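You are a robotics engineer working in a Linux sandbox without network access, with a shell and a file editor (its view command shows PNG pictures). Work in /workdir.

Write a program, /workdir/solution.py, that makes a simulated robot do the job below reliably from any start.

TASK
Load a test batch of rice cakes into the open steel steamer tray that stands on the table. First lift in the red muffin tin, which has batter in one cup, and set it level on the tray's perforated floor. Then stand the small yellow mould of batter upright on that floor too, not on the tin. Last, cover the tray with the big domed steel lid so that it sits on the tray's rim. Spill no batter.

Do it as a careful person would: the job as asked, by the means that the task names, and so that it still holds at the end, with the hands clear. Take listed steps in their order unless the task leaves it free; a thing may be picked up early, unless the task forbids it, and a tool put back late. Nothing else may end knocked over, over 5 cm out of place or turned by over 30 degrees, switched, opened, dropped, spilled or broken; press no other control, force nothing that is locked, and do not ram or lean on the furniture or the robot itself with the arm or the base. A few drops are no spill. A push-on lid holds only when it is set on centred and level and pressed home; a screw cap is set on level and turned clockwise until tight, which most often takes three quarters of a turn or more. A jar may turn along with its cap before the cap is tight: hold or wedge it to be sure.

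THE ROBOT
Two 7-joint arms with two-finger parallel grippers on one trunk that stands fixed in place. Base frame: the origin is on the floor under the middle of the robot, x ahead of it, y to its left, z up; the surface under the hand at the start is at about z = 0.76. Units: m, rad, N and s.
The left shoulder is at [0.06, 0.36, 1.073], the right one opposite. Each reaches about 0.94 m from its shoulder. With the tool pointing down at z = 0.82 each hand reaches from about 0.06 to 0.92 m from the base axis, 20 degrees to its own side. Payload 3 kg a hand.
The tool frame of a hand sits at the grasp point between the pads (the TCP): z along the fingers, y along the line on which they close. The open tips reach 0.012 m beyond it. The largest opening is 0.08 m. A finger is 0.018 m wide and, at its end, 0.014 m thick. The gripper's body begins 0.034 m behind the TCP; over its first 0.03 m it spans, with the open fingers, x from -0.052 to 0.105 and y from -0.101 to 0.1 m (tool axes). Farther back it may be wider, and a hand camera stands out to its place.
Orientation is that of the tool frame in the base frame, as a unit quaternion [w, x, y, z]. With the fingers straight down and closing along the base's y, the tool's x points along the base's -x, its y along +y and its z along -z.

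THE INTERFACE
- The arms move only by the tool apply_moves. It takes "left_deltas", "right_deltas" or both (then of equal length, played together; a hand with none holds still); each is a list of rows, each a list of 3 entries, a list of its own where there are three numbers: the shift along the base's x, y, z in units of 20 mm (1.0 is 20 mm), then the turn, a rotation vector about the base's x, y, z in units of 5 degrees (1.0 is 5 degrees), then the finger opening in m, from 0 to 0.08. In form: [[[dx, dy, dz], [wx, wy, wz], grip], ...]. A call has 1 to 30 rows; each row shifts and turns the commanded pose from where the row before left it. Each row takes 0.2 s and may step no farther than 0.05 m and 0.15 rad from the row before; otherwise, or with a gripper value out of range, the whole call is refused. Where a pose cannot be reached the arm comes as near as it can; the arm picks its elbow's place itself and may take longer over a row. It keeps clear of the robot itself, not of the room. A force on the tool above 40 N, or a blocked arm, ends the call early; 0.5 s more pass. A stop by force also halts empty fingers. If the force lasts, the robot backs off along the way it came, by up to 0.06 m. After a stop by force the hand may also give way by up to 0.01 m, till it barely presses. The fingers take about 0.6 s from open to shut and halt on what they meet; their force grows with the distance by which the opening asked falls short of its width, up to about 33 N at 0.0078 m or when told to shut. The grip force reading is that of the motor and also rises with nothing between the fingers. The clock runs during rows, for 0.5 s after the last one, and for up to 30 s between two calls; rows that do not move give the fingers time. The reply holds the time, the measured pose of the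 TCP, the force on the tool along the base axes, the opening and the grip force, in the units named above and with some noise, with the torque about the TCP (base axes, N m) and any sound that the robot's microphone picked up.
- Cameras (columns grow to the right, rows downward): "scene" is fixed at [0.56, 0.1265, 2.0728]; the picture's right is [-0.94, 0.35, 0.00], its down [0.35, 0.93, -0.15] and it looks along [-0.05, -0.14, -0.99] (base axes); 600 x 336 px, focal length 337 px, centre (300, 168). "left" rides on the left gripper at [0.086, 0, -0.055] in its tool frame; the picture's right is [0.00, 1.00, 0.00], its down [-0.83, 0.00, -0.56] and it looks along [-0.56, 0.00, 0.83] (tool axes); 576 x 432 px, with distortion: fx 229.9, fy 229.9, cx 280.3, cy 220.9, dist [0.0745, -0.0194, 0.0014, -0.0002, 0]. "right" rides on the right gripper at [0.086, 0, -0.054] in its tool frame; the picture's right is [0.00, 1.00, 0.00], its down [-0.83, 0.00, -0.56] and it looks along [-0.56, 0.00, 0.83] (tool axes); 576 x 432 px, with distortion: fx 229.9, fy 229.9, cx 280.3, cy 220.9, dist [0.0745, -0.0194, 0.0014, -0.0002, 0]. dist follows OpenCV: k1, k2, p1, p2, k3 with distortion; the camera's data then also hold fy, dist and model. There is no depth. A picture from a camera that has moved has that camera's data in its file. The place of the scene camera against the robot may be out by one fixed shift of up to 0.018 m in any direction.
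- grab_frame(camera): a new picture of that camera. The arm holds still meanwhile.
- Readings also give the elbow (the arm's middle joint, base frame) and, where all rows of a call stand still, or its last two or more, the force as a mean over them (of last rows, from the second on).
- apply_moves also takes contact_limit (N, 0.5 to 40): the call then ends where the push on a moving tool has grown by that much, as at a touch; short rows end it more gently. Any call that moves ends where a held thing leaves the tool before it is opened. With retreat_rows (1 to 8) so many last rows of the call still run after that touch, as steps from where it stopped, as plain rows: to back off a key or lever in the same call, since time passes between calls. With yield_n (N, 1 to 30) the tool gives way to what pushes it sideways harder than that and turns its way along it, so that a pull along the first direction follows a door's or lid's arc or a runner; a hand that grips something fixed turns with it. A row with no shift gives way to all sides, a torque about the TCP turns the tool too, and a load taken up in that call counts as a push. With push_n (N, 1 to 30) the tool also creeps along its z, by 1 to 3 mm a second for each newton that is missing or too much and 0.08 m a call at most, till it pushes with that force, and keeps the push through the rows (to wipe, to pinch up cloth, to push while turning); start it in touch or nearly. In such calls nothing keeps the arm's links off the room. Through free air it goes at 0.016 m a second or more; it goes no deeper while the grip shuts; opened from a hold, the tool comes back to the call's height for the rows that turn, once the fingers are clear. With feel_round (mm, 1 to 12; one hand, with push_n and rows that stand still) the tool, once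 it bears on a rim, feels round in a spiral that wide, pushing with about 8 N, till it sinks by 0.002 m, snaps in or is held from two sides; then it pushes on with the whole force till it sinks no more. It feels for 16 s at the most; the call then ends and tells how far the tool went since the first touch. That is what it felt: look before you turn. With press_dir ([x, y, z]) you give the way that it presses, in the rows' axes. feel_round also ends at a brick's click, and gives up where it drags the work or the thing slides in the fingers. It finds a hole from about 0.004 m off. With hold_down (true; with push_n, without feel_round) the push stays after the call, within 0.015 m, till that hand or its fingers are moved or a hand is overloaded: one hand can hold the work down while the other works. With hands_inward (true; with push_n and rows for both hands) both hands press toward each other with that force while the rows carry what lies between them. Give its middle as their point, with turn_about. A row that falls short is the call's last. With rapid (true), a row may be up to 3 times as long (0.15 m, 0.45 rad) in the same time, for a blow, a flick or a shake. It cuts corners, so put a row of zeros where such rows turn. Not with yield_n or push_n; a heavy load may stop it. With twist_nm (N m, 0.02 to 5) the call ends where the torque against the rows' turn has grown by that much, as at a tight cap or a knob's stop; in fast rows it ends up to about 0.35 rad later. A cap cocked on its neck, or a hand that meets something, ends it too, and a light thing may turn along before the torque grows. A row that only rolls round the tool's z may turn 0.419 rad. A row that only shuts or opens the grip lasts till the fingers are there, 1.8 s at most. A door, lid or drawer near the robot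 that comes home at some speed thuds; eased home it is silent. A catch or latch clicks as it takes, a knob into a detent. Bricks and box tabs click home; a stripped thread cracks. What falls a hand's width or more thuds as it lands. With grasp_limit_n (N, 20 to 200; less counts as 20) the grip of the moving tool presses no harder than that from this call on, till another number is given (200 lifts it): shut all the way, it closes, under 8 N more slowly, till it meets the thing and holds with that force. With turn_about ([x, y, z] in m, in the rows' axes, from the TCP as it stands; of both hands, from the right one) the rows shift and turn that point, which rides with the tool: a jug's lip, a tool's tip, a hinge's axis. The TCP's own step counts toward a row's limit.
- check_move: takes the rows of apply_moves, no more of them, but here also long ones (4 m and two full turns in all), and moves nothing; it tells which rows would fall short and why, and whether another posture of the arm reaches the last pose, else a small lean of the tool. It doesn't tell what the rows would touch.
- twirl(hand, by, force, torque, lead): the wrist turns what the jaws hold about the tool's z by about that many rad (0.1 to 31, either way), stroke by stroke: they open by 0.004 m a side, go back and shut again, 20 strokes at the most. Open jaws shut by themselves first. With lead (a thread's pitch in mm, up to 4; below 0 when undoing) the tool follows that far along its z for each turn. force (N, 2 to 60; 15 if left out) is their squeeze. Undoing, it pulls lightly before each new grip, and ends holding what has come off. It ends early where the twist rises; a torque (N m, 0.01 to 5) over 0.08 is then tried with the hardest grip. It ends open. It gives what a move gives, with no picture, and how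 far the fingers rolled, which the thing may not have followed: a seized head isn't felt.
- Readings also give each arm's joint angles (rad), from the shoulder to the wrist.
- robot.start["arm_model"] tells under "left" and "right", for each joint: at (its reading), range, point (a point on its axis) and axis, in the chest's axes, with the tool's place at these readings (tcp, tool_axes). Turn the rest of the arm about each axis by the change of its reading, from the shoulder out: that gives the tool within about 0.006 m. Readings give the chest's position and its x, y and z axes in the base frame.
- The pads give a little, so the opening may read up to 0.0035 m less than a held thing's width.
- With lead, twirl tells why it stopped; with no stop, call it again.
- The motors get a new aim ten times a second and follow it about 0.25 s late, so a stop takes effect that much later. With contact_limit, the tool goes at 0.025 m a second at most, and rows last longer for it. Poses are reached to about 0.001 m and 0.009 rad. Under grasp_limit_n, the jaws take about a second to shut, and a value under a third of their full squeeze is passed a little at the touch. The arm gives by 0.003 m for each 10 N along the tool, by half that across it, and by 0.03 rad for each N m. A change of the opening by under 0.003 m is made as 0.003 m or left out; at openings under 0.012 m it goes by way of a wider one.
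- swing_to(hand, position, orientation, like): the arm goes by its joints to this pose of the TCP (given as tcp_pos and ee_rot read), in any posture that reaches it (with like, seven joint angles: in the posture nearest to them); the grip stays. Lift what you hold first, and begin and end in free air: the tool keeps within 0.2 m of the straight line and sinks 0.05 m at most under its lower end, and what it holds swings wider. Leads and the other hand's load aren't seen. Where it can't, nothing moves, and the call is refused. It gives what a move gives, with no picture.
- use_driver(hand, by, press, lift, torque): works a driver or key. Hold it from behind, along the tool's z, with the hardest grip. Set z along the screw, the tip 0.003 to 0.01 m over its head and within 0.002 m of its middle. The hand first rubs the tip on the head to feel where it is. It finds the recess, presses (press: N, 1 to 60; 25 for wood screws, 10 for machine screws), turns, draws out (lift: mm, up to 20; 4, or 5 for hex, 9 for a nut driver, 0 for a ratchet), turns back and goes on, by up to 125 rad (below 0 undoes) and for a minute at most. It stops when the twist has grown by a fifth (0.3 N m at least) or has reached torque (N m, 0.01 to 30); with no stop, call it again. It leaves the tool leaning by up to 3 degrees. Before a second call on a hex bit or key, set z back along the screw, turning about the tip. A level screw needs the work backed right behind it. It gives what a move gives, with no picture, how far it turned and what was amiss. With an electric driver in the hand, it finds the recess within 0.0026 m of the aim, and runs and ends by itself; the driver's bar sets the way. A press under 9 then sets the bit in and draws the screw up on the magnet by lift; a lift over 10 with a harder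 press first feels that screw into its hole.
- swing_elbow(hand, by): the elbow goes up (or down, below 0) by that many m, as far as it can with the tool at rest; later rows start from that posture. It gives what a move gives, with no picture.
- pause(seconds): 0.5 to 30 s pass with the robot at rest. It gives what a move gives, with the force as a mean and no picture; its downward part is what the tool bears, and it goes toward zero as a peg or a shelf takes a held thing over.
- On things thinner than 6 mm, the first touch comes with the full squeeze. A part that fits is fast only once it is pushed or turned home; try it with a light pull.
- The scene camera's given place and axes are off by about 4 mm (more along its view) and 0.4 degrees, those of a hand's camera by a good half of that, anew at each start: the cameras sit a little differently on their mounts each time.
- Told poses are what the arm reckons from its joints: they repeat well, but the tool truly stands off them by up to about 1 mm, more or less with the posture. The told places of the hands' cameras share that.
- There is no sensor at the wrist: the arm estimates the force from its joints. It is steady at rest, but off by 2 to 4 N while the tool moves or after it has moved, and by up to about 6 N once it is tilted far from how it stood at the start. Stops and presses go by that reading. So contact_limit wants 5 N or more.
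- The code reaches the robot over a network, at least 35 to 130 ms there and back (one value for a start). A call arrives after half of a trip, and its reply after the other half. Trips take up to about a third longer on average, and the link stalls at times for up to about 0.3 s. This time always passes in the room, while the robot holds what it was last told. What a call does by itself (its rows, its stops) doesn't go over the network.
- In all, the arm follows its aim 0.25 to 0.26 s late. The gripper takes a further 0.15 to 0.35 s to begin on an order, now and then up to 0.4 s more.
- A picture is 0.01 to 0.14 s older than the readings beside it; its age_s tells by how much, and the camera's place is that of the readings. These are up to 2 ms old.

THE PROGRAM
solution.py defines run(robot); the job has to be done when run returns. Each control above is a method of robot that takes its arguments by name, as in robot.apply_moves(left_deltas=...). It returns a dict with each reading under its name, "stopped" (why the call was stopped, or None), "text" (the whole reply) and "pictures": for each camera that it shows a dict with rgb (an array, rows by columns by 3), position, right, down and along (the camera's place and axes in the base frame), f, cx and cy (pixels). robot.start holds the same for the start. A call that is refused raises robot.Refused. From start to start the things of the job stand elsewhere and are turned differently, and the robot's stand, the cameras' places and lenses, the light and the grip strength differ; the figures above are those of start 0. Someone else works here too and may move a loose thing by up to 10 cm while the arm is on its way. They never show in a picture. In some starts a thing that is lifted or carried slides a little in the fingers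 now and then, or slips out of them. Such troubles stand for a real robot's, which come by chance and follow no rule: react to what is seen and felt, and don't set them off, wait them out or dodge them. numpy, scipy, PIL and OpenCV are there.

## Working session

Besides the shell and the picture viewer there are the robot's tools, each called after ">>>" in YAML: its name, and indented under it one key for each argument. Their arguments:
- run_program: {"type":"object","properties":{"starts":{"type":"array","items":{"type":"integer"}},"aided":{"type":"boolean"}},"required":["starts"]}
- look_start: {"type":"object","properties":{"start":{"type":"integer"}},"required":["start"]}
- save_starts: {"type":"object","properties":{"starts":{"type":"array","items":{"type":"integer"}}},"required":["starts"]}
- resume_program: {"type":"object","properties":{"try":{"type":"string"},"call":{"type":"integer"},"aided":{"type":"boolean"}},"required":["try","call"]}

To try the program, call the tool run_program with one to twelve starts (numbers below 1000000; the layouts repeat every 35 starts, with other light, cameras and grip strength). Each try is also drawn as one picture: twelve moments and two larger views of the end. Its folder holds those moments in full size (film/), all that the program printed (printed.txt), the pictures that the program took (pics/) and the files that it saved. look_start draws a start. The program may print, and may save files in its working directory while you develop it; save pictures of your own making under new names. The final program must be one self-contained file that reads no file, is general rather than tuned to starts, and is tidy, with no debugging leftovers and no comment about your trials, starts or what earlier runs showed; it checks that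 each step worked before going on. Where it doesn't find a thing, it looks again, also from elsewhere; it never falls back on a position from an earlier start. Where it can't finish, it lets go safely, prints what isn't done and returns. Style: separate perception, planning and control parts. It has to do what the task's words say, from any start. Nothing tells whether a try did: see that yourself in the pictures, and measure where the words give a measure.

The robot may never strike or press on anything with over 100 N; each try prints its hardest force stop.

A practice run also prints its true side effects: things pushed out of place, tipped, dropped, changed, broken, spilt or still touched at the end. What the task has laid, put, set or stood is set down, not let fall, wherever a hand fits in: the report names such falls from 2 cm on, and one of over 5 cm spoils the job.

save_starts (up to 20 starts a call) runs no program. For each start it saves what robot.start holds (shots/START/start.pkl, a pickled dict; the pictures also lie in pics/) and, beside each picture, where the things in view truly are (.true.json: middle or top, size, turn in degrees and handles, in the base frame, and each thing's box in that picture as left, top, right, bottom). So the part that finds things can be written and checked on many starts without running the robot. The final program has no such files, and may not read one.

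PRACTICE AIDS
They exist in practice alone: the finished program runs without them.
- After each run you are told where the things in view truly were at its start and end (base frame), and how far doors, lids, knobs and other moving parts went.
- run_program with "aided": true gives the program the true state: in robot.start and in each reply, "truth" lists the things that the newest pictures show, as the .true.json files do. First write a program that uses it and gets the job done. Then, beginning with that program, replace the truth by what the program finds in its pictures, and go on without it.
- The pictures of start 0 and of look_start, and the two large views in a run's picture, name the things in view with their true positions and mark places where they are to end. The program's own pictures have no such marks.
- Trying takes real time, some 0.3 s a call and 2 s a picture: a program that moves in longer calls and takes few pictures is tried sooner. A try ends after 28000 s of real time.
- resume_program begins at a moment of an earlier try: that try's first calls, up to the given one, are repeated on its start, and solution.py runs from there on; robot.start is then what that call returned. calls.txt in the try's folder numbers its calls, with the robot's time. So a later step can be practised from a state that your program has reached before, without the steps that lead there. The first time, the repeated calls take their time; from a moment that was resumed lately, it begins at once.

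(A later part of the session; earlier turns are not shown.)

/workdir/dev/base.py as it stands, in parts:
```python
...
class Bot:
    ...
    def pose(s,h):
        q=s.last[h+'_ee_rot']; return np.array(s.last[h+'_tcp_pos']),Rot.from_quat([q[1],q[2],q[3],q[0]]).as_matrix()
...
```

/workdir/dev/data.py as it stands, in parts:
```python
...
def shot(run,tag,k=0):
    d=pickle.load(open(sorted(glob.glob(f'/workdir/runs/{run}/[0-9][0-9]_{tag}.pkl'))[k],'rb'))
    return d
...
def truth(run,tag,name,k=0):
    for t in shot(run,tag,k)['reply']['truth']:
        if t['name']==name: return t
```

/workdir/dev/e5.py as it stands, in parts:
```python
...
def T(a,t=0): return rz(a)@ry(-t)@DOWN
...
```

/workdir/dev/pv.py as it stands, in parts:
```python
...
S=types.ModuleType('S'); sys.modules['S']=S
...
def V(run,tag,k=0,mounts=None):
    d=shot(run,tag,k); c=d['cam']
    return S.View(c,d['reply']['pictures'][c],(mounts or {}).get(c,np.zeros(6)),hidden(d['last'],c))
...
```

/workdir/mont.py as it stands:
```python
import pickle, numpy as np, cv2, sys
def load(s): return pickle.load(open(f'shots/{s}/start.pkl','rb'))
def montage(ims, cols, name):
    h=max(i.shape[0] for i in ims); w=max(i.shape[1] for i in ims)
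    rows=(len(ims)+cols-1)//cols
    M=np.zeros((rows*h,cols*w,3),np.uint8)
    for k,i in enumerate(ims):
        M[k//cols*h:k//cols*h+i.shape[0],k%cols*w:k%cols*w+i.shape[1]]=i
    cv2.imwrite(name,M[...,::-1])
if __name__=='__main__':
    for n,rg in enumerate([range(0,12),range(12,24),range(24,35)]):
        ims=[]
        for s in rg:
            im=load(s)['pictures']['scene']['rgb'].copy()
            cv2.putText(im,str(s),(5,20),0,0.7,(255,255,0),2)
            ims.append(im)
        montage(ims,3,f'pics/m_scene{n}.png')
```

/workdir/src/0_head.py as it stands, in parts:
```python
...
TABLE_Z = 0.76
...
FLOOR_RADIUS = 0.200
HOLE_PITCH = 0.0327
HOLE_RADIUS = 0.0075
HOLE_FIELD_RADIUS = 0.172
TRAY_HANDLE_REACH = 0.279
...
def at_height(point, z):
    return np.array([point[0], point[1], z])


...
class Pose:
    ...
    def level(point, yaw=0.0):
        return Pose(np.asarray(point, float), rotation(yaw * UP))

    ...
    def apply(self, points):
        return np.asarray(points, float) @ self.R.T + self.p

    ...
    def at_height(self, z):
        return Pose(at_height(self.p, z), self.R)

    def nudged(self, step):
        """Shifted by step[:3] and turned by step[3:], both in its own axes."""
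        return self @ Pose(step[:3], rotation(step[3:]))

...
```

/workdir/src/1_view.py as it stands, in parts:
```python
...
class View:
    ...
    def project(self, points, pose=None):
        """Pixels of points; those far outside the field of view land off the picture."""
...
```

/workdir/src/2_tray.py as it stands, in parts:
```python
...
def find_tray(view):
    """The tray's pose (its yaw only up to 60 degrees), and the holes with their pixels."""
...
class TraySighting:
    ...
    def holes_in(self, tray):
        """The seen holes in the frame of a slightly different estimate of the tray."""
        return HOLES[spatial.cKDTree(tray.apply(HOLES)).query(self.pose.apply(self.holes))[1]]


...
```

```bash
cd /workdir && cat src/2_tray.py && cat dev/pv.py dev/t1.py dev/data.py
```

```text
# --- The tray: its floor is a hexagonal lattice of holes ---

def hole_lattice():
    i, j = np.mgrid[-7:8, -7:8].reshape(2, -1)
    points = HOLE_PITCH * (np.outer(i, heading(0.0)) + np.outer(j, heading(np.pi / 3)))
    return points[np.linalg.norm(points, axis=1) < HOLE_FIELD_RADIUS]


HOLES = hole_lattice()


def find_spots(view):
    """The middles of all round spots of a hole's size on the plane of the tray's floor."""
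    grid = Grid(FLOOR_Z, 0.0015)
    image, seen = view.from_above(np.log(view.rgb + 12.0), grid)
    zones = ((0.0, 0.8 * HOLE_RADIUS), (1.3 * HOLE_RADIUS, 1.8 * HOLE_RADIUS))
    means = [grid.ring_mean(image, *zone) for zone in zones]
    spread = sum(grid.ring_mean(image ** 2, *zone) - mean ** 2 for zone, mean in zip(zones, means))
    contrast = np.linalg.norm(means[0] - means[1], axis=2)
    evenness = contrast / np.sqrt(np.maximum(spread.sum(axis=2), 0) + 0.002)
    usable = ndimage.binary_erosion(seen, iterations=9)
    i, j = grid.peaks(np.where(usable & (evenness > 1.2), contrast, 0), 0.05, HOLE_RADIUS).T
    spots = grid.points[i, j]
    spots[:, 0] += grid.cell * peak_offset(contrast[i - 1, j], contrast[i, j], contrast[i + 1, j])
    spots[:, 1] += grid.cell * peak_offset(contrast[i, j - 1], contrast[i, j], contrast[i, j + 1])
    return spots


def match_holes(tray, spots, within):
    """Pairs the spots with the tray's holes; gives the holes, in its frame, and the spots."""
    distance, index = spatial.cKDTree(tray.apply(HOLES)).query(spots)
    return HOLES[index[distance < within]], spots[distance < within]


def align_level(local, measured):
    """The level pose that carries the local points best onto the measured ones."""
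    a, b = local - local.mean(axis=0), measured - measured.mean(axis=0)
    turn = rotation(np.arctan2(np.cross(a, b)[:, 2].sum(), (a * b).sum()) * UP)
    return Pose(measured.mean(axis=0) - turn @ local.mean(axis=0), turn)


def rim_support(view, edges, centre):
    """The share of the tray's rim, were it round this centre, that lies on an edge."""
    outward = heading(np.linspace(0, 2 * np.pi, 90, endpoint=False))
    rim = at_height(centre, RIM_Z) + (RIM_RADIUS - 0.003) * outward
    return np.mean(np.clip(view.sample(edges, view.project(rim)) / 0.08, 0, 1) * view.sees(rim))


def find_tray(view):
    """The tray's pose (its yaw only up to 60 degrees), and the holes with their pixels."""
    spots = find_spots(view)
    apart = spots[:, None] - spots[None]
    links = np.abs(np.linalg.norm(apart, axis=2) - HOLE_PITCH) < 0.003
    regular = links.sum(axis=1) >= 2
    if regular.sum() < 12:
        return None
    crowd = (np.linalg.norm(apart, axis=2) < 3 * HOLE_PITCH) @ links.sum(axis=1)
    seed = np.argmax(crowd * links.sum(axis=1))
    near = links & (np.linalg.norm(apart[seed], axis=1) < HOLE_FIELD_RADIUS)
    yaw = np.angle(np.exp(6j * np.arctan2(apart[near][:, 1], apart[near][:, 0])).sum()) / 6
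    tray = Pose.level(spots[seed], yaw)
    for _ in range(2):
        holes, matched = match_holes(tray, spots, 0.005)
        if len(holes) < 8:
            return None
        tray = align_level(holes, matched)

    # Any hole could be the middle one: the field's extent and the rim decide.
    edges = ndimage.maximum_filter(ndimage.gaussian_gradient_magnitude(view.brightness(), 0.8), 3)
    options = [Pose(centre, tray.R) for centre in tray.apply(HOLES)]
    tray = max(options, key=lambda option: len(match_holes(option, spots, 0.003)[0])
               + 20 * rim_support(view, edges, option.p))
    holes, matched = match_holes(tray, spots, 0.003)
    if len(holes) < 15:
        return None
    return TraySighting(align_level(holes, matched), view, holes, view.project(matched))


@dataclass(frozen=True)
class TraySighting:
    pose: Pose
    view: View
    holes: np.ndarray
    pixels: np.ndarray

    def holes_in(self, tray):
        """The seen holes in the frame of a slightly different estimate of the tray."""
        return HOLES[spatial.cKDTree(tray.apply(HOLES)).query(self.pose.apply(self.holes))[1]]


def calibrate(sightings):
    """Fits the tray's pose and each hand camera's mount error to several sightings."""
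    guess = sightings[-1].pose
    holes = [sighting.holes_in(guess) for sighting in sightings]
    mount_sigma = np.repeat([0.0015, 0.0025], 3)
    reading_sigma = np.repeat([0.0004, 0.0006], 3)

    def unpack(x):
        tray = guess.nudged(np.array([x[0], x[1], 0, 0, 0, x[2]]) * 0.01)
        errors = x[3:].reshape(-1, 6)
        return tray, {"left": errors[0] * mount_sigma, "right": errors[1] * mount_sigma}, errors[2:] * reading_sigma

    def residuals(x):
        tray, mounts, readings = unpack(x)
        parts = [x[3:]]
        for sighting, local, reading in zip(sightings, holes, readings):
            camera = sighting.view.told.nudged(mounts[sighting.view.name] + reading)
            miss = (sighting.view.project(tray.apply(local), camera) - sighting.pixels).ravel() / 0.3
            parts.append(miss / (1 + miss ** 2 / 4) ** 0.25)
        return np.concatenate(parts)

    return unpack(optimize.least_squares(residuals, np.zeros(15 + 6 * len(sightings))).x)[:2]


def turn_to_handles(tray, views):
    """The tray's pose turned by sixths of a turn till its x points at a black handle."""
    grip = np.linspace([TRAY_HANDLE_REACH, -0.035, 0], [TRAY_HANDLE_REACH, 0.035, 0], 9)
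    grips = np.vstack([grip, -grip]) + (TRAY_HANDLE_Z - FLOOR_Z) * UP
    options = [Pose(tray.p, tray.R @ rotation(k * np.pi / 3 * UP)) for k in range(3)]
    return max(options, key=lambda option: sum(
        dark_bar_score(view, view.brightness(), option.apply(grips), option.R[:, 1]) for view in views))


def dark_bar_score(view, brightness, axis, along):
    """How much darker than both its sides a bar through these points is, on average."""
    aside = 2.0 * BAR_RADIUS * unit(np.cross(along, axis - view.pose.p))
    middle, one, other = (view.sample(brightness, view.project(axis + k * aside)) for k in (0, 1, -1))
    return np.mean(np.clip(np.minimum(one, other) - middle, -0.2, 0.5) * view.sees(axis), axis=-1)


import sys, glob, pickle, json, numpy as np
sys.path.insert(0,'/workdir/dev'); sys.path.insert(0,'/workdir')
import types
S=types.ModuleType('S'); sys.modules['S']=S
exec(compile(''.join(open(f).read() for f in sorted(glob.glob('/workdir/src/[0-9]*.py'))),'all','exec'),S.__dict__)
from data import *
def hidden(last,h):
    if h=='scene' or not hasattr(S,'gripper_solids'): return ()
    q=last[h+'_ee_rot']; tool=S.Pose(np.array(last[h+'_tcp_pos']),S.Rotation.from_quat([q[1],q[2],q[3],q[0]]).as_matrix())
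    return S.gripper_solids(tool,last[h+'_grip_width'])
def V(run,tag,k=0,mounts=None):
    d=shot(run,tag,k); c=d['cam']
    return S.View(c,d['reply']['pictures'][c],(mounts or {}).get(c,np.zeros(6)),hidden(d['last'],c))
def SV(s,c):
    d=pickle.load(open(f'/workdir/shots/{s}/start.pkl','rb')); return S.View(c,d['pictures'][c],np.zeros(6),hidden(d,c))
def ST(s,name):
    for c in('scene','left','right'):
        for t in json.load(open(f'/workdir/shots/{s}/pics/000_{c}.true.json'))['things']:
            if t['name']==name: return t
from pv import *
import time
np.set_printoptions(precision=1,suppress=True,linewidth=150)
for run in ['008_start24','008_start27','008_start3']:
    c=np.array(truth(run,'surveyS','upper steamer tray')['top']); ss=[]
    for tag in ['surveyL','surveyR','surveyS','trayL','trayR0','trayR1','tinDone','mouldDone','tinOverL']:
        t=time.time(); s=S.find_tray(V(run,tag)); dt=time.time()-t
        print(run,tag,None if s is None else ((s.pose.p-c)*1000,round(np.degrees(s.pose.yaw),2),len(s.holes),round(float(np.std(s.view.project(s.pose.apply(s.holes))-s.pixels)),2)),round(dt,1))
        if tag.startswith('tray'): ss.append(s)
    tray,m=S.calibrate(ss); print('CAL',(tray.p-c)*1000,np.degrees(tray.yaw),{k:v*1000 for k,v in m.items()}, np.degrees(S.turn_to_handles(tray,[s.view for s in ss]).yaw))
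montage([np.uint8(v.rgb*(0.5+0.5*v.clear[...,None])) for v in [V('008_start24','trayR1'),V('008_start24','lidPre'),V('008_start24','lidGrip')]],3,'/workdir/pics/a.png')
import pickle, glob, numpy as np, sys
sys.path.insert(0,'/workdir')
from mont import montage
def shot(run,tag,k=0):
    d=pickle.load(open(sorted(glob.glob(f'/workdir/runs/{run}/[0-9][0-9]_{tag}.pkl'))[k],'rb'))
    return d
def pic(run,tag,k=0):
    d=shot(run,tag,k); return d['reply']['pictures'][d['cam']]
def truth(run,tag,name,k=0):
    for t in shot(run,tag,k)['reply']['truth']:
        if t['name']==name: return t
```

```bash
cd /workdir && cat dev/base.py dev/e5.py && cat dev/kin.py mont.py
```

```text
import numpy as np, pickle, time
from scipy.spatial.transform import Rotation as Rot
DOWN=np.diag([-1.,1.,-1.])
def rz(a): return Rot.from_rotvec([0,0,a]).as_matrix()
def ry(a): return Rot.from_rotvec([0,a,0]).as_matrix()
def rx(a): return Rot.from_rotvec([a,0,0]).as_matrix()
D=np.radians
class Bot:
    def __init__(s,robot):
        s.r=robot; s.last=robot.start; s.grip={h:(0.08 if robot.start[h+'_grip_width']>0.075 else 0.0) for h in('left','right')}; s.n=0
    def pose(s,h):
        q=s.last[h+'_ee_rot']; return np.array(s.last[h+'_tcp_pos']),Rot.from_quat([q[1],q[2],q[3],q[0]]).as_matrix()
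    def rows(s,h,p,R=None,step=0.04,turn=0.12,grip=None):
        p0,R0=s.pose(h)
        if R is None: R=R0
        if grip is not None: s.grip[h]=grip
        dp=np.array(p)-p0; w=Rot.from_matrix(R@R0.T).as_rotvec()
        n=max(1,int(np.ceil(max(np.linalg.norm(dp)/step,np.linalg.norm(w)/turn))))
        return [[(dp/n/0.02).tolist(),(w/n/D(5)).tolist(),s.grip[h]]]*n
    def go(s,h,p,R=None,step=0.04,turn=0.12,grip=None,**kw):
        rows=s.rows(h,p,R,step,turn,grip)
        for i in range(0,len(rows),30):
            t=time.time()
            s.last=s.r.apply_moves(**{h+'_deltas':rows[i:i+30]},**kw)
            if s.last['stopped']: print('STOPPED',s.last['stopped']); break
        q,Q=s.pose(h)
        print(h,'to',np.round(p,4),'got',q,'rot err',None if R is None else round(float(np.linalg.norm(Rot.from_matrix(R@Q.T).as_rotvec())),4),'F',s.last[h+'_contact_force'],'T',s.last[h+'_wrist_torque'],'w',s.last[h+'_grip_width'],s.last[h+'_finger_force'],'q',s.last[h+'_joint angles'],'clk',s.last['clock'],list(s.last['pictures']))
        return s.last
    def setgrip(s,h,g,n=1,**kw):
        s.grip[h]=g
        s.last=s.r.apply_moves(**{h+'_deltas':[[[0,0,0],[0,0,0],g]]*n},**kw)
        print(h,'grip',g,'->',s.last[h+'_grip_width'],s.last[h+'_finger_force'],s.last[h+'_tcp_pos'],'F',s.last[h+'_contact_force'],s.last['stopped'])
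    def snap(s,cam,name):
        r=s.r.grab_frame(camera=cam)
        pickle.dump({k:v for k,v in r.items()},open(f'{name}.pkl','wb'))
        return r
    def look(s,h,cam_pos,target,yaw):
        """tool pose putting the camera at cam_pos looking at target"""
        a=np.array(target,float)-cam_pos; a/=np.linalg.norm(a)
        r=rz(yaw)@np.array([0,1.,0]); r-=a*(a@r); r/=np.linalg.norm(r)
        d=np.cross(a,r)
        C=np.array([[0,1,0],[-0.8268,0,-0.5625],[-0.5625,0,0.8268]]).T
        R=np.c_[r,d,a]@C.T
        R=Rot.from_matrix(R).as_matrix()
        return np.array(cam_pos)-R@np.array([0.086,0,-0.054]),R
def tr(b,name,cam='scene',tag=None):
    r=b.snap(cam,tag) if tag else b.r.grab_frame(camera=cam)
    for t in r.get('truth',[]) if isinstance(r.get('truth'),list) else r['truth']['things']:
        if t['name']==name: print('   TRUTH',{k:v for k,v in t.items() if k in('name','centre','yaw','tilt','foot_top_z','handles')}); return t
    print('   no truth',name)
LOG=[]
def T(a,t=0): return rz(a)@ry(-t)@DOWN
def unit(a): return np.array([np.cos(a),np.sin(a),0.])
SH={'left':np.array([0.06,0.36,1.073]),'right':np.array([0.06,-0.36,1.073])}
def azi(h,p): return np.arctan2(p[1]-SH[h][1],p[0]-SH[h][0])
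class A(Bot):
    known={}
    def see(s,cam,tag):
        r=s.r.grab_frame(camera=cam); out=''
        for t in r['truth']:
            if t['name'] in('spare muffin tin','puto mould','steamer lid'):
                old=s.known.get(t['name']); s.known[t['name']]=t
                if old is None or old['centre']!=t['centre'] or old['tilt']!=t['tilt']: out+=f" | {t['name']} {t['centre']} yaw {t['yaw']} tilt {t['tilt']} {t.get('handles','')}"
            if t['name']=='upper steamer tray':
                c=t.get('top',t.get('centre'))[:2]
                if s.known.get('tray')!=c: out+=f' | tray {c}'
                s.known['tray']=c
        print('  SEE',tag,out)
        LOG.append(dict(tag=tag,cam=cam,last=s.last,reply={k:v for k,v in r.items() if k!='text'})); pickle.dump(LOG[-1],open(f'{len(LOG):02d}_{tag}.pkl','wb'))
    def at(s,n): return np.array(s.known[n]['centre'])
    def mv(s,h,p,R=None,step=0.04,turn=0.12,**kw):
        rows=s.rows(h,p,R,step,turn,kw.pop('grip',None))
        for i in range(0,len(rows),30):
            s.last=s.r.apply_moves(**{h+'_deltas':rows[i:i+30]},**kw)
            if s.last['stopped']: print('STOPPED',s.last['stopped'][:150]); break
        for l in s.last['text'].split('\n'):
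            if ':' not in l or not l.startswith(('clock','left','right','chest')): print('   TEXT',l[:200])
        q,Q=s.pose(h)
        print(h,s.last['clock'],q,'err',np.round(1000*(q-p),1),None if R is None else round(float(np.linalg.norm(Rot.from_matrix(R@Q.T).as_rotvec())),3),'F',s.last[h+'_contact_force'],'w',s.last[h+'_grip_width'],s.last[h+'_finger_force'],'q',np.round(s.last[h+'_joint angles'],1))
def campose(c,yaw,tilt):
    R=T(yaw,tilt); return np.array(c)-R@[0.086,0,-0.054],R
def run(robot):
    b=A(robot); TIN,M,L='spare muffin tin','puto mould','steamer lid'
    for h,y in(('left',0.24),('right',-0.22)): b.mv(h,*campose([0.36,y,1.25],0,D(-19)))
    b.see('left','surveyL'); b.see('right','surveyR'); b.see('scene','surveyS')
    c=np.array([*b.known['tray'],0.]); az=azi('right',c); al=azi('left',c); Z=np.array([0,0,1.])
    r=robot.check_move(right_deltas=[[[10,0,0],[0,0,0],0.08],[[20,0,-5],[0,0,10],0.08]]); print({k:v for k,v in r.items() if k!='pictures'})
    r=robot.check_move(right_deltas=[[[10,0,0],[0,0,0],0.08]]); print(r['text'])
    b.mv('left',*campose(c-0.27*unit(al)+1.15*Z,al,0)); b.see('left','trayL')
    b.mv('left',*campose([0.36,0.40,1.25],D(-35),0))
    for k,d in enumerate((-50,70)):
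        b.mv('right',*campose(c-0.15*unit(az+D(d))-0.03*unit(az)+1.09*Z,az+D(d),0)); b.see('right',f'trayR{k}')
    # tin
    for attempt in range(3):
        t=b.at(TIN); t[2]=0; a=D(b.known[TIN]['yaw']%180+90) if b.known[TIN]['yaw']%180<90 else D(b.known[TIN]['yaw']%180-90)
        b.mv('right',t-0.03*unit(a)+1.0*Z,T(a),grip=0.06); b.see('right','tinHigh')
        t=b.at(TIN); t[2]=0
        b.mv('right',t+0.86*Z,T(a)); b.see('right','tinLow')
        if np.linalg.norm((b.at(TIN)-t)[:2])>0.004: continue
        b.mv('right',t+0.81*Z,T(a),step=0.02); b.mv('right',t+0.780*Z,T(a),step=0.005,contact_limit=8)
        b.setgrip('right',0.0); b.see('right','tinGrip')
        b.mv('right',t+0.935*Z,T(a),step=0.015); b.see('right','tinLift')
        if b.last['right_grip_width']<0.01: b.setgrip('right',0.06); b.mv('right',t+1.0*Z,T(a)); b.see('right','tinLost'); continue
        g=c-0.033*unit(az+D(90))-0.018*unit(az)
        b.mv('right',g+0.935*Z,T(az),step=0.02,turn=0.06); b.see('right','tinOver'); b.see('left','tinOverL')
        b.mv('right',g+0.805*Z,T(az),step=0.015); b.mv('right',g+0.775*Z,T(az),step=0.004,contact_limit=7); b.see('right','tinDown')
        b.setgrip('right',0.055); b.mv('right',g+1.0*Z,T(az),step=0.025); b.see('right','tinDone'); break
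    for attempt in range(3):
        t=b.at(M); t[2]=0; l=b.at(L); a=np.arctan2(l[1]-t[1],l[0]-t[0])
        b.mv('right',t-0.03*unit(a)+1.0*Z,T(a),grip=0.08); b.see('right','mouldHigh')
        t=b.at(M); t[2]=0
        b.mv('right',t+0.84*Z,T(a)); b.see('right','mouldLow')
        if np.linalg.norm((b.at(M)-t)[:2])>0.004: continue
        b.mv('right',t+0.780*Z,T(a),step=0.005,contact_limit=8)
        b.setgrip('right',0.0); b.see('right','mouldGrip')
        b.mv('right',t+0.93*Z,T(a),step=0.015); b.see('right','mouldLift')
        if b.last['right_grip_width']<0.03: b.setgrip('right',0.08); b.mv('right',t+1.0*Z,T(a)); b.see('right','mouldLost'); continue
        g=c+0.108*unit(az+D(90))-0.03*unit(az); a=az+D(100)
        b.mv('right',g+0.93*Z,T(a),step=0.02,turn=0.06); b.see('right','mouldOver')
        b.mv('right',g+0.805*Z,T(a),step=0.015); b.mv('right',g+0.775*Z,T(a),step=0.004,contact_limit=7); b.see('right','mouldDown')
        b.setgrip('right',0.08); b.mv('right',g+1.0*Z,T(a),step=0.025); b.see('right','mouldDone'); break
    b.mv('right',*campose([0.33,-0.45,1.2],D(35),0)); b.see('right','parkR')
    H=lambda: np.array(b.known[L]['handles'][0])
    def views(a,tag):
        for k,d in enumerate((40,-40)):
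            b.mv('left',*campose(H()-0.17*unit(a+D(d))+0.115*Z,a+D(d),D(20)),grip=0.06); b.see('left',f'{tag}{k}')
    for attempt in range(3):
        a=D(b.known[L]['yaw']%180-180); views(a,'lidView'); h=H(); R=T(a,D(45))
        b.mv('left',h-0.08*R[:,2],R); b.see('left','lidPre')
        if np.linalg.norm(H()-h)>0.004: continue
        b.mv('left',h-0.03*R[:,2],R,step=0.02); b.mv('left',h,R,step=0.005,contact_limit=8); b.see('left','lidOpen')
        b.setgrip('left',0.0); b.see('left','lidGrip')
        b.mv('left',h+0.04*Z,R,step=0.008)
        if b.last['left_grip_width']>0.008: b.mv('left',h+[0,0.075,0.055],R,step=0.015)
        if b.last['left_grip_width']>0.008: b.mv('left',h+[0,0.075,0.205],R,step=0.02)
        b.see('left','lidLift')
        if b.last['left_grip_width']<0.008: b.setgrip('left',0.06); b.mv('left',h+0.15*Z,R); b.see('left','lidLost'); continue
        R=T(al,D(45))
        b.mv('left',c+1.183*Z,R,step=0.02,turn=0.06); b.see('left','lidOver'); b.see('right','lidOverR')
        b.mv('left',c+1.115*Z,R,step=0.012); b.see('left','lidHover'); b.see('right','lidHoverR'); b.see('scene','lidHoverS')
        b.mv('left',c+1.08*Z,R,step=0.003,contact_limit=9); b.see('left','lidDown')
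        b.setgrip('left',0.06); p,_=b.pose('left'); b.mv('left',p-0.08*R[:,2],R,step=0.02); b.see('left','endPre')
        views(al,'endView'); b.see('right','endR'); break
import numpy as np
from scipy.spatial.transform import Rotation as Rot
def rod(a,t):
    K=np.array([[0,-a[2],a[1]],[a[2],0,-a[0]],[-a[1],a[0],0]]); return np.eye(3)+np.sin(t)*K+(1-np.cos(t))*K@K
class Kin:
    def __init__(s,start,h):
        m=start['arm_model'][h]; C=np.array(start['chest axes']).T; c=np.array(start['chest position'])
        s.at=np.array(m['at']); s.rng=np.array(m['range']); s.pt=np.array(m['point'])@C.T+c; s.ax=np.array(m['axis'])@C.T
        s.ax/=np.linalg.norm(s.ax,axis=1)[:,None]
        s.tcp=C@np.array(m['tcp'])+c; s.R=C@np.array(m['tool_axes']).T
    def fk(s,q):
        R=np.eye(3); t=np.zeros(3); P=[];A=[]
        for i in range(7):
            P.append(R@s.pt[i]+t); A.append(R@s.ax[i])
            Ri=rod(s.ax[i],q[i]-s.at[i]); t=t+R@(s.pt[i]-Ri@s.pt[i]); R=R@Ri
        return R@s.tcp+t,R@s.R,np.array(P),np.array(A)
    def ik(s,p,R,q0,it=100,margin=0.03):
        q=np.array(q0,float)
        for _ in range(it):
            x,X,P,A=s.fk(q)
            e=np.r_[p-x,0.3*Rot.from_matrix(R@X.T).as_rotvec()]
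            if np.linalg.norm(e)<2e-4: break
            J=np.r_[np.cross(A,x-P).T,0.3*A.T]
            dq=J.T@np.linalg.solve(J@J.T+1e-3*np.eye(6),e)
            q=np.clip(q+dq*min(1,0.3/np.abs(dq).max()),s.rng[:,0]+margin,s.rng[:,1]-margin)
        return q,np.linalg.norm(e)
import pickle, numpy as np, cv2, sys
def load(s): return pickle.load(open(f'shots/{s}/start.pkl','rb'))
def montage(ims, cols, name):
    h=max(i.shape[0] for i in ims); w=max(i.shape[1] for i in ims)
    rows=(len(ims)+cols-1)//cols
    M=np.zeros((rows*h,cols*w,3),np.uint8)
    for k,i in enumerate(ims):
        M[k//cols*h:k//cols*h+i.shape[0],k%cols*w:k%cols*w+i.shape[1]]=i
    cv2.imwrite(name,M[...,::-1])
if __name__=='__main__':
    for n,rg in enumerate([range(0,12),range(12,24),range(24,35)]):
        ims=[]
        for s in rg:
            im=load(s)['pictures']['scene']['rgb'].copy()
            cv2.putText(im,str(s),(5,20),0,0.7,(255,255,0),2)
            ims.append(im)
        montage(ims,3,f'pics/m_scene{n}.png')
```

```bash
cd /workdir/dev && cat > t2.py <<'EOF'
from pv import *
from scipy import optimize
np.set_printoptions(precision=2,suppress=True,linewidth=150)
D=[]
for ri,run in enumerate(['008_start24','008_start27','008_start3']):
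    c=np.array(truth(run,'surveyS','upper steamer tray')['top']); print(c)
    for tag in ['surveyL','surveyR','trayL','trayR0','trayR1','tinDone','tinOverL','tinOver','mouldOver']:
        s=S.find_tray(V(run,tag))
        if s is None or np.linalg.norm((s.pose.p-c)[:2])>0.012: print('skip',run,tag); continue
        D.append((ri,c,s,tag))
yaw0={ri:s.pose.yaw for ri,c,s,tag in D if tag=='trayR0'}
H=[s.holes_in(S.Pose.level(S.at_height(c,S.FLOOR_Z),yaw0[ri])) for ri,c,s,tag in D]
def res(x):
    pitch=1+x[0]*0.01; z=S.FLOOR_Z+x[1]*0.001; m=x[2:38].reshape(3,2,6); t=x[38:47].reshape(3,3); rd=x[47:].reshape(-1,6)
    out=[m.ravel(),t[:,:2].ravel()/0.5,rd.ravel()]
    for (ri,c,s,tag),h,r in zip(D,H,rd):
        tray=S.Pose.level([c[0]+t[ri,0]*.001,c[1]+t[ri,1]*.001,z],yaw0[ri]+t[ri,2]*0.01)
        cam=s.view.told.nudged(m[ri,int(s.view.name=='right')]*np.repeat([0.0015,0.0025],3)+r*np.repeat([0.0004,0.0006],3))
        e=(s.view.project(tray.apply(h*pitch),cam)-s.pixels).ravel()/0.3
        out.append(e/(1+e**2/4)**.25)
    return np.concatenate(out)
r=optimize.least_squares(res,np.zeros(47+6*len(D))); x=r.x
cov=np.linalg.inv(r.jac.T@r.jac); sd=np.sqrt(np.diag(cov))
print('pitch',S.HOLE_PITCH*(1+x[0]*.01),sd[0],'z',S.FLOOR_Z+x[1]*.001,sd[1], 'cost',r.cost,len(r.fun))
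print(x[2:38].reshape(6,6)*np.repeat([1.5,2.5],3)); print(sd[2:38].reshape(6,6)*np.repeat([1.5,2.5],3)); print(x[38:47].reshape(3,3)); print(x[47:].reshape(-1,6))
EOF
python t2.py
```

```text
[ 0.82 -0.1   0.76]
skip 008_start24 surveyL
skip 008_start24 tinOverL
skip 008_start24 tinOver
skip 008_start24 mouldOver
[ 0.72 -0.2   0.76]
skip 008_start27 tinOver
skip 008_start27 mouldOver
[ 0.72 -0.1   0.76]
skip 008_start3 surveyL
skip 008_start3 tinOver
skip 008_start3 mouldOver
pitch 0.0334942746801958 0.11535896015090423 z 0.7594842657079308 0.8268787971108987 cost 677.5196028933033 2214
[[ 1.37  0.5  -2.8  -2.77  2.02 -1.11]
 [ 1.19  1.24 -0.06 -2.2   2.33  0.66]
 [ 0.49 -0.32  4.65  4.01  2.24 -2.77]
 [ 0.08  0.88 -5.1   1.44  0.85 -1.68]
 [ 0.2  -2.95  2.74  2.98  0.63 -0.57]
 [ 0.18  2.27 -2.35 -3.49 -0.31 -0.23]]
[[0.75 0.8  0.65 1.36 1.4  1.24]
 [0.43 0.56 0.54 0.76 0.88 1.05]
 [0.75 0.84 0.85 1.27 1.16 1.11]
 [0.43 0.55 0.54 0.77 0.9  1.13]
 [0.87 0.9  0.85 1.46 1.48 1.47]
 [0.44 0.55 0.54 0.77 0.93 1.15]]
[[-0.34 -0.5  -0.14]
 [ 0.17 -0.89  0.2 ]
 [ 0.28  0.34  0.14]]
[[ 0.45  0.59 -0.97 -1.22  0.27 -0.28]
 [ 0.24  0.09 -0.5  -0.27  0.19 -0.11]
 [-0.38 -0.63 -0.01  0.57 -0.75  1.24]
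 [ 0.08 -0.97  0.83  0.97  0.93 -1.96]
 [ 0.05  1.24  0.14 -0.54 -0.23  1.07]
 [ 0.48 -0.05  0.32  0.16  0.4  -0.22]
 [ 0.95  0.64 -0.07 -0.11  0.62 -0.47]
 [-0.38  0.3   0.52 -0.08 -0.24 -0.03]
 [-0.55 -0.39 -1.09 -0.29 -0.17 -0.06]
 [-0.53  0.58 -0.18  0.21 -0.26 -0.7 ]
 [ 0.15 -0.68  0.44  0.33 -0.1   1.08]
 [-0.02 -0.3  -0.01  0.3   0.06 -0.02]
 [ 0.23  1.33 -0.37 -0.69 -0.09  0.21]
 [-0.21 -1.    0.55  0.8  -0.14  0.17]
 [-0.97  0.94 -1.71 -0.85 -0.32 -1.16]
 [ 0.48 -0.72  0.55  1.12  0.2   0.33]
 [ 0.28 -1.15  1.11  0.08  0.18  0.59]
 [ 0.25  0.48 -0.06 -0.52  0.2  -0.22]]
```

```bash
cd /workdir/dev && python - <<'EOF'
from pv import *
ims=[]
for run in ['008_start24','008_start27','008_start3']:
    for tag in ['trayL','trayR0','trayR1']:
        v=V(run,tag); s=S.find_tray(v); im=np.uint8(v.rgb).copy()
        import cv2
        for p in s.pixels: cv2.circle(im,tuple(np.int32(np.round(p))),2,(0,255,0),-1)
        ims.append(im)
montage(ims,3,'/workdir/pics/a.png')
EOF
```

```text
(no output)
```

View /workdir/pics/a.png

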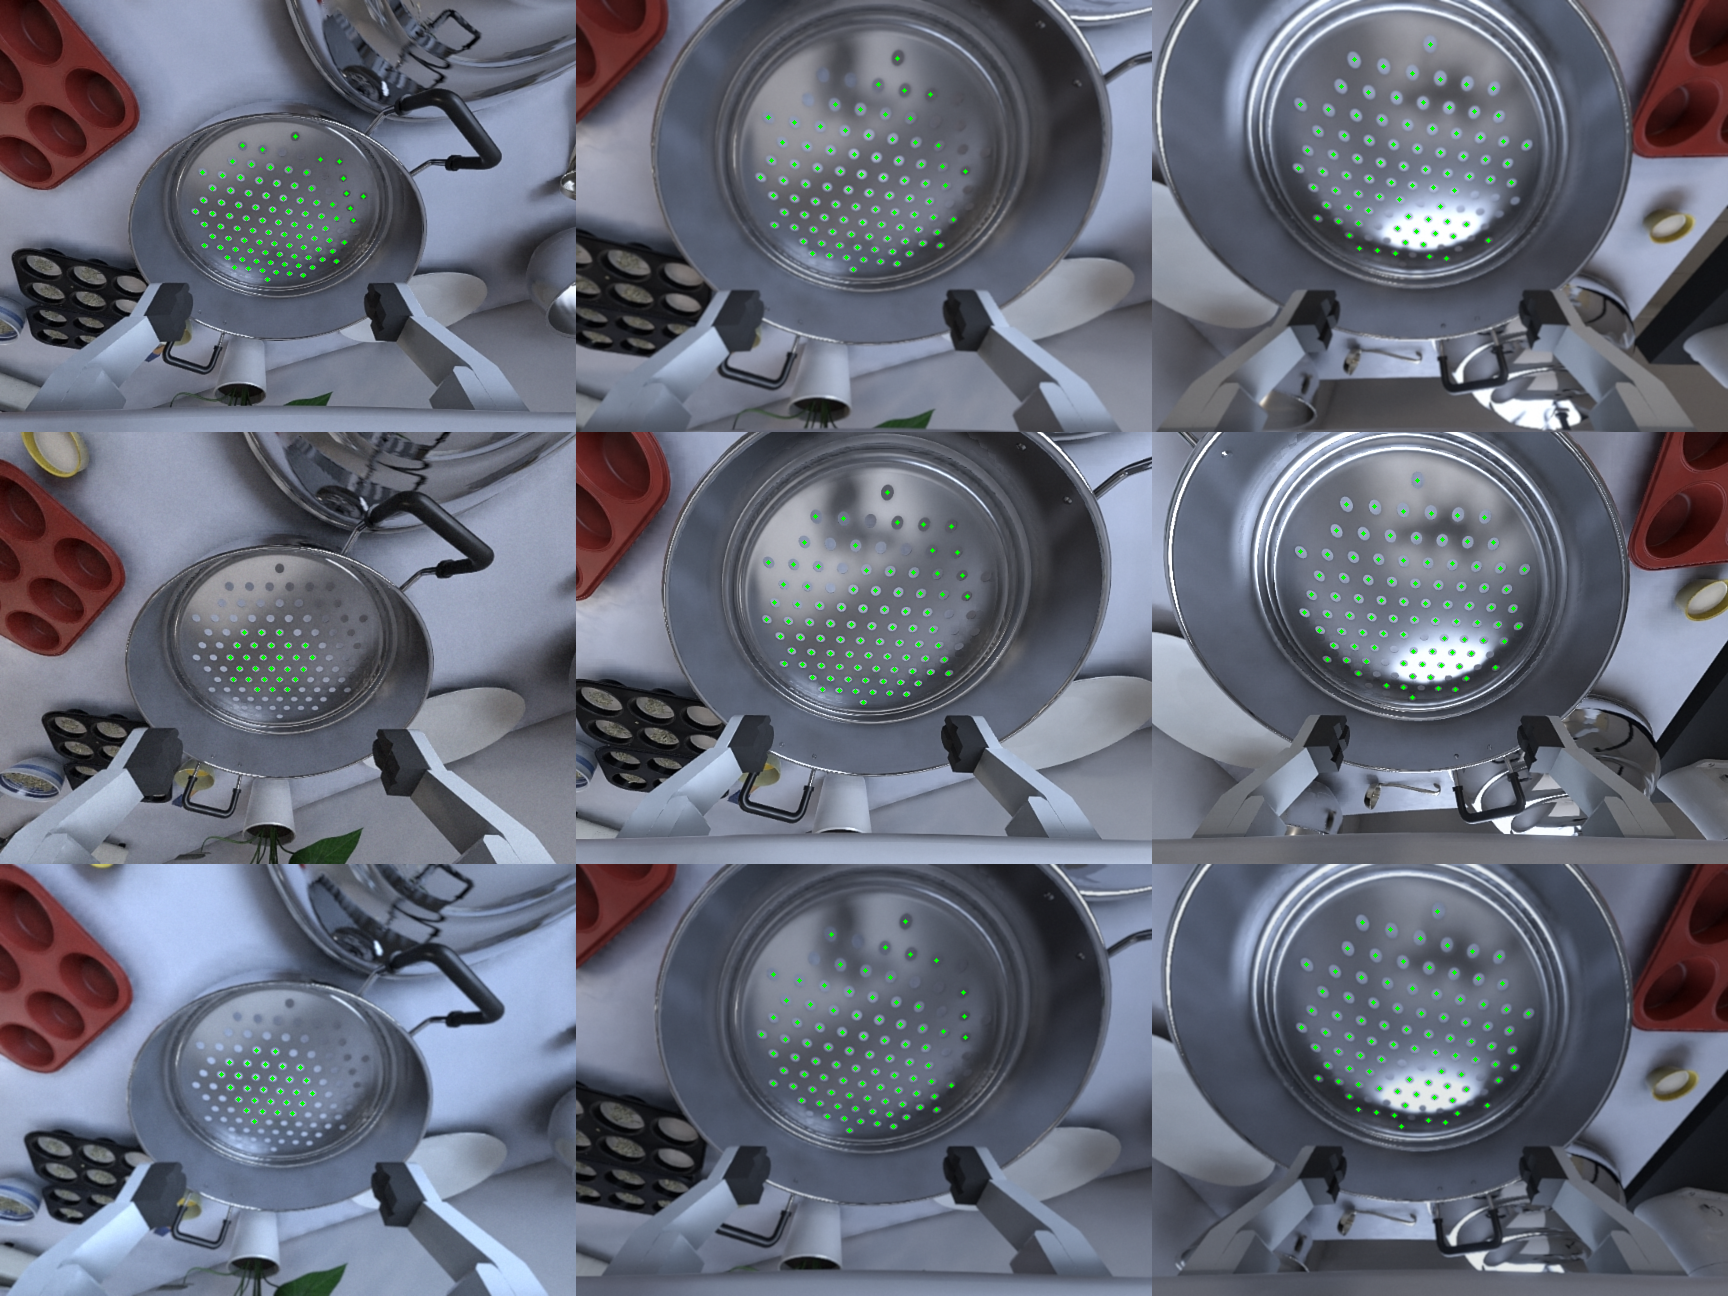

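```bash
cd /workdir && python - <<'EOF'
import re
h=open('src/0_head.py').read()
h=h.replace('HOLE_PITCH = 0.0327','HOLE_Z = TABLE_Z\nHOLE_PITCH = 0.0335').replace('HOLE_FIELD_RADIUS = 0.172','HOLE_FIELD_RADIUS = 0.176')
open('src/0_head.py','w').write(h)
EOF
cd dev && python - <<'EOF'
from pv import *
print(len(S.HOLES))
for run in ['008_start24','008_start27','008_start3']:
    for tag in ['lidOpen','lidGrip','lidLift','lidOver','lidHover','lidDown','endPre']:
        d=shot(run,tag); t=truth(run,tag,'steamer lid')
        print(run,tag,d['last']['left_tcp_pos'],{k:t[k] for k in t if k in('centre','handles','tilt','yaw')} if t else None, d['last']['left_contact_force'],d['last']['left_wrist_torque'])
print(truth(run,'surveyS','steamer lid')); print(truth(run,'surveyS','upper steamer tray'));print(truth(run,'surveyS','spare muffin tin'));print(truth(run,'surveyS','puto mould'))
montage([np.uint8(V(r,t).rgb) for r in ['008_start27','008_start24'] for t in ['lidGrip','lidHover','lidHoverR']],3,'/workdir/pics/a.png')
EOF
```

```text
97
008_start24 lidOpen [0.5704, 0.3006, 0.9785] {'centre': [0.57, 0.3, 0.874], 'yaw': -90.0, 'tilt': 0, 'handles': [[0.57, 0.3, 0.978]]} [1.5, 2.8, 2.9] [-0.4, -0.13, -0.13]
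008_start24 lidGrip [0.5703, 0.3007, 0.9784] {'centre': [0.57, 0.3, 0.874], 'yaw': -90.0, 'tilt': 0, 'handles': [[0.57, 0.3, 0.978]]} [1.5, 2.7, 3.2] [-0.36, -0.07, -0.22]
008_start24 lidLift [0.5703, 0.3762, 1.183] {'centre': [0.571, 0.376, 1.078], 'yaw': -90.0, 'tilt': 0, 'handles': [[0.57, 0.376, 1.183]]} [1.6, 1.8, -6.4] [-0.49, -0.07, -0.25]
008_start24 lidOver [0.8188, -0.1002, 1.1833] {'centre': [0.821, -0.099, 1.071], 'yaw': -32.0, 'tilt': 1, 'handles': [[0.82, -0.1, 1.176]]} [2.1, 0.6, -6.3] [-0.27, -0.11, -0.42]
008_start24 lidHover [0.8202, -0.0997, 1.115] {'centre': [0.821, -0.099, 1.003], 'yaw': -31.0, 'tilt': 1, 'handles': [[0.821, -0.099, 1.107]]} [1.1, 1.1, -5.1] [-0.22, 0.02, -0.41]
008_start24 lidDown [0.8202, -0.1001, 1.0958] {'centre': [0.821, -0.1, 0.984], 'yaw': -31.0, 'tilt': 0, 'handles': [[0.821, -0.1, 1.088]]} [0.3, 2.1, -3.1] [-0.29, 0.16, -0.31]
008_start24 endPre [0.7715, -0.0697, 1.152] {'centre': [0.821, -0.1, 0.984], 'yaw': -31.0, 'tilt': 0, 'handles': [[0.821, -0.1, 1.088]]} [0.3, 1.0, 0.6] [-0.18, -0.21, -0.43]
008_start27 lidOpen [0.4704, 0.1991, 0.9781] {'centre': [0.47, 0.2, 0.874], 'yaw': -90.0, 'tilt': 0, 'handles': [[0.47, 0.2, 0.978]]} [3.1, 1.8, 2.5] [0.02, 0.16, -0.48]
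008_start27 lidGrip [0.4703, 0.1993, 0.9784] {'centre': [0.47, 0.2, 0.874], 'yaw': -90.0, 'tilt': 0, 'handles': [[0.47, 0.2, 0.978]]} [3.2, 1.7, 2.8] [0.05, 0.27, -0.54]
008_start27 lidLift [0.4704, 0.2749, 1.1829] {'centre': [0.471, 0.275, 1.078], 'yaw': -90.0, 'tilt': 1, 'handles': [[0.47, 0.275, 1.183]]} [0.0, 2.4, -4.8] [-0.05, 0.01, -0.18]
008_start27 lidOver [0.7184, -0.1998, 1.1829] {'centre': [0.719, -0.197, 1.075], 'yaw': -40.0, 'tilt': 2, 'handles': [[0.718, -0.199, 1.18]]} [2.5, 0.9, -4.6] [0.05, 0.16, -0.35]
008_start27 lidHover [0.7202, -0.2003, 1.1152] {'centre': [0.72, -0.197, 1.007], 'yaw': -40.0, 'tilt': 2, 'handles': [[0.719, -0.2, 1.112]]} [2.3, 0.5, -3.6] [0.06, 0.25, -0.23]
008_start27 lidDown [0.7222, -0.1976, 1.093] {'centre': [0.721, -0.197, 0.985], 'yaw': -40.0, 'tilt': 0, 'handles': [[0.721, -0.197, 1.09]]} [1.5, 2.7, -4.1] [0.01, 0.18, -0.36]
008_start27 endPre [0.6792, -0.1611, 1.1494] {'centre': [0.722, -0.197, 0.984], 'yaw': -40.0, 'tilt': 0, 'handles': [[0.722, -0.197, 1.088]]} [1.1, 2.7, 1.5] [0.12, 0.06, -0.25]
008_start3 lidOpen [0.47, 0.3006, 0.9786] {'centre': [0.47, 0.3, 0.874], 'yaw': -90.0, 'tilt': 0, 'handles': [[0.47, 0.3, 0.978]]} [1.4, 0.1, -1.1] [-0.14, 0.4, 0.03]
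008_start3 lidGrip [0.47, 0.3003, 0.9783] {'centre': [0.47, 0.3, 0.874], 'yaw': -90.0, 'tilt': 0, 'handles': [[0.47, 0.3, 0.978]]} [0.8, -0.4, -0.7] [-0.09, 0.34, 0.0]
008_start3 lidLift [0.4694, 0.3752, 1.1832] {'centre': [0.471, 0.375, 1.079], 'yaw': -90.0, 'tilt': 1, 'handles': [[0.469, 0.375, 1.183]]} [-0.3, 1.1, -8.6] [-0.3, 0.19, 0.01]
008_start3 lidOver [0.7212, -0.1004, 1.183] {'centre': [0.722, -0.1, 1.077], 'yaw': -35.0, 'tilt': 1, 'handles': [[0.721, -0.101, 1.182]]} [-3.4, 1.2, -8.3] [-0.26, -0.02, 0.04]
008_start3 lidHover [0.7195, -0.0995, 1.1152] {'centre': [0.719, -0.098, 1.01], 'yaw': -34.0, 'tilt': 1, 'handles': [[0.719, -0.1, 1.114]]} [-0.6, 0.7, -7.8] [-0.14, 0.12, 0.02]
008_start3 lidDown [0.7197, -0.0998, 1.0894] {'centre': [0.719, -0.1, 0.984], 'yaw': -35.0, 'tilt': 0, 'handles': [[0.719, -0.1, 1.088]]} [-0.7, 2.0, -6.4] [-0.27, -0.02, -0.04]
008_start3 endPre [0.6732, -0.067, 1.1459] {'centre': [0.719, -0.1, 0.984], 'yaw': -35.0, 'tilt': 0, 'handles': [[0.719, -0.1, 1.088]]} [-1.5, 0.8, -1.6] [-0.1, -0.05, 0.02]
{'name': 'steamer lid', 'centre': [0.47, 0.3, 0.874], 'size': [0.452, 0.452, 0.227], 'yaw': -90.0, 'tilt': 0, 'foot_top_z': [0.76, 0.987], 'handles': [[0.47, 0.3, 0.978]]}
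{'name': 'upper steamer tray', 'top': [0.72, -0.1, 0.763], 'size': [0.38, 0.28], 'yaw': -70.0}
{'name': 'spare muffin tin', 'centre': [0.36, -0.28, 0.776], 'size': [0.186, 0.268, 0.032], 'yaw': 0.0, 'tilt': 0, 'foot_top_z': [0.76, 0.792]}
{'name': 'puto mould', 'centre': [0.321, -0.06, 0.775], 'size': [0.058, 0.055, 0.03], 'yaw': 157.0, 'tilt': 0, 'foot_top_z': [0.76, 0.79]}
```

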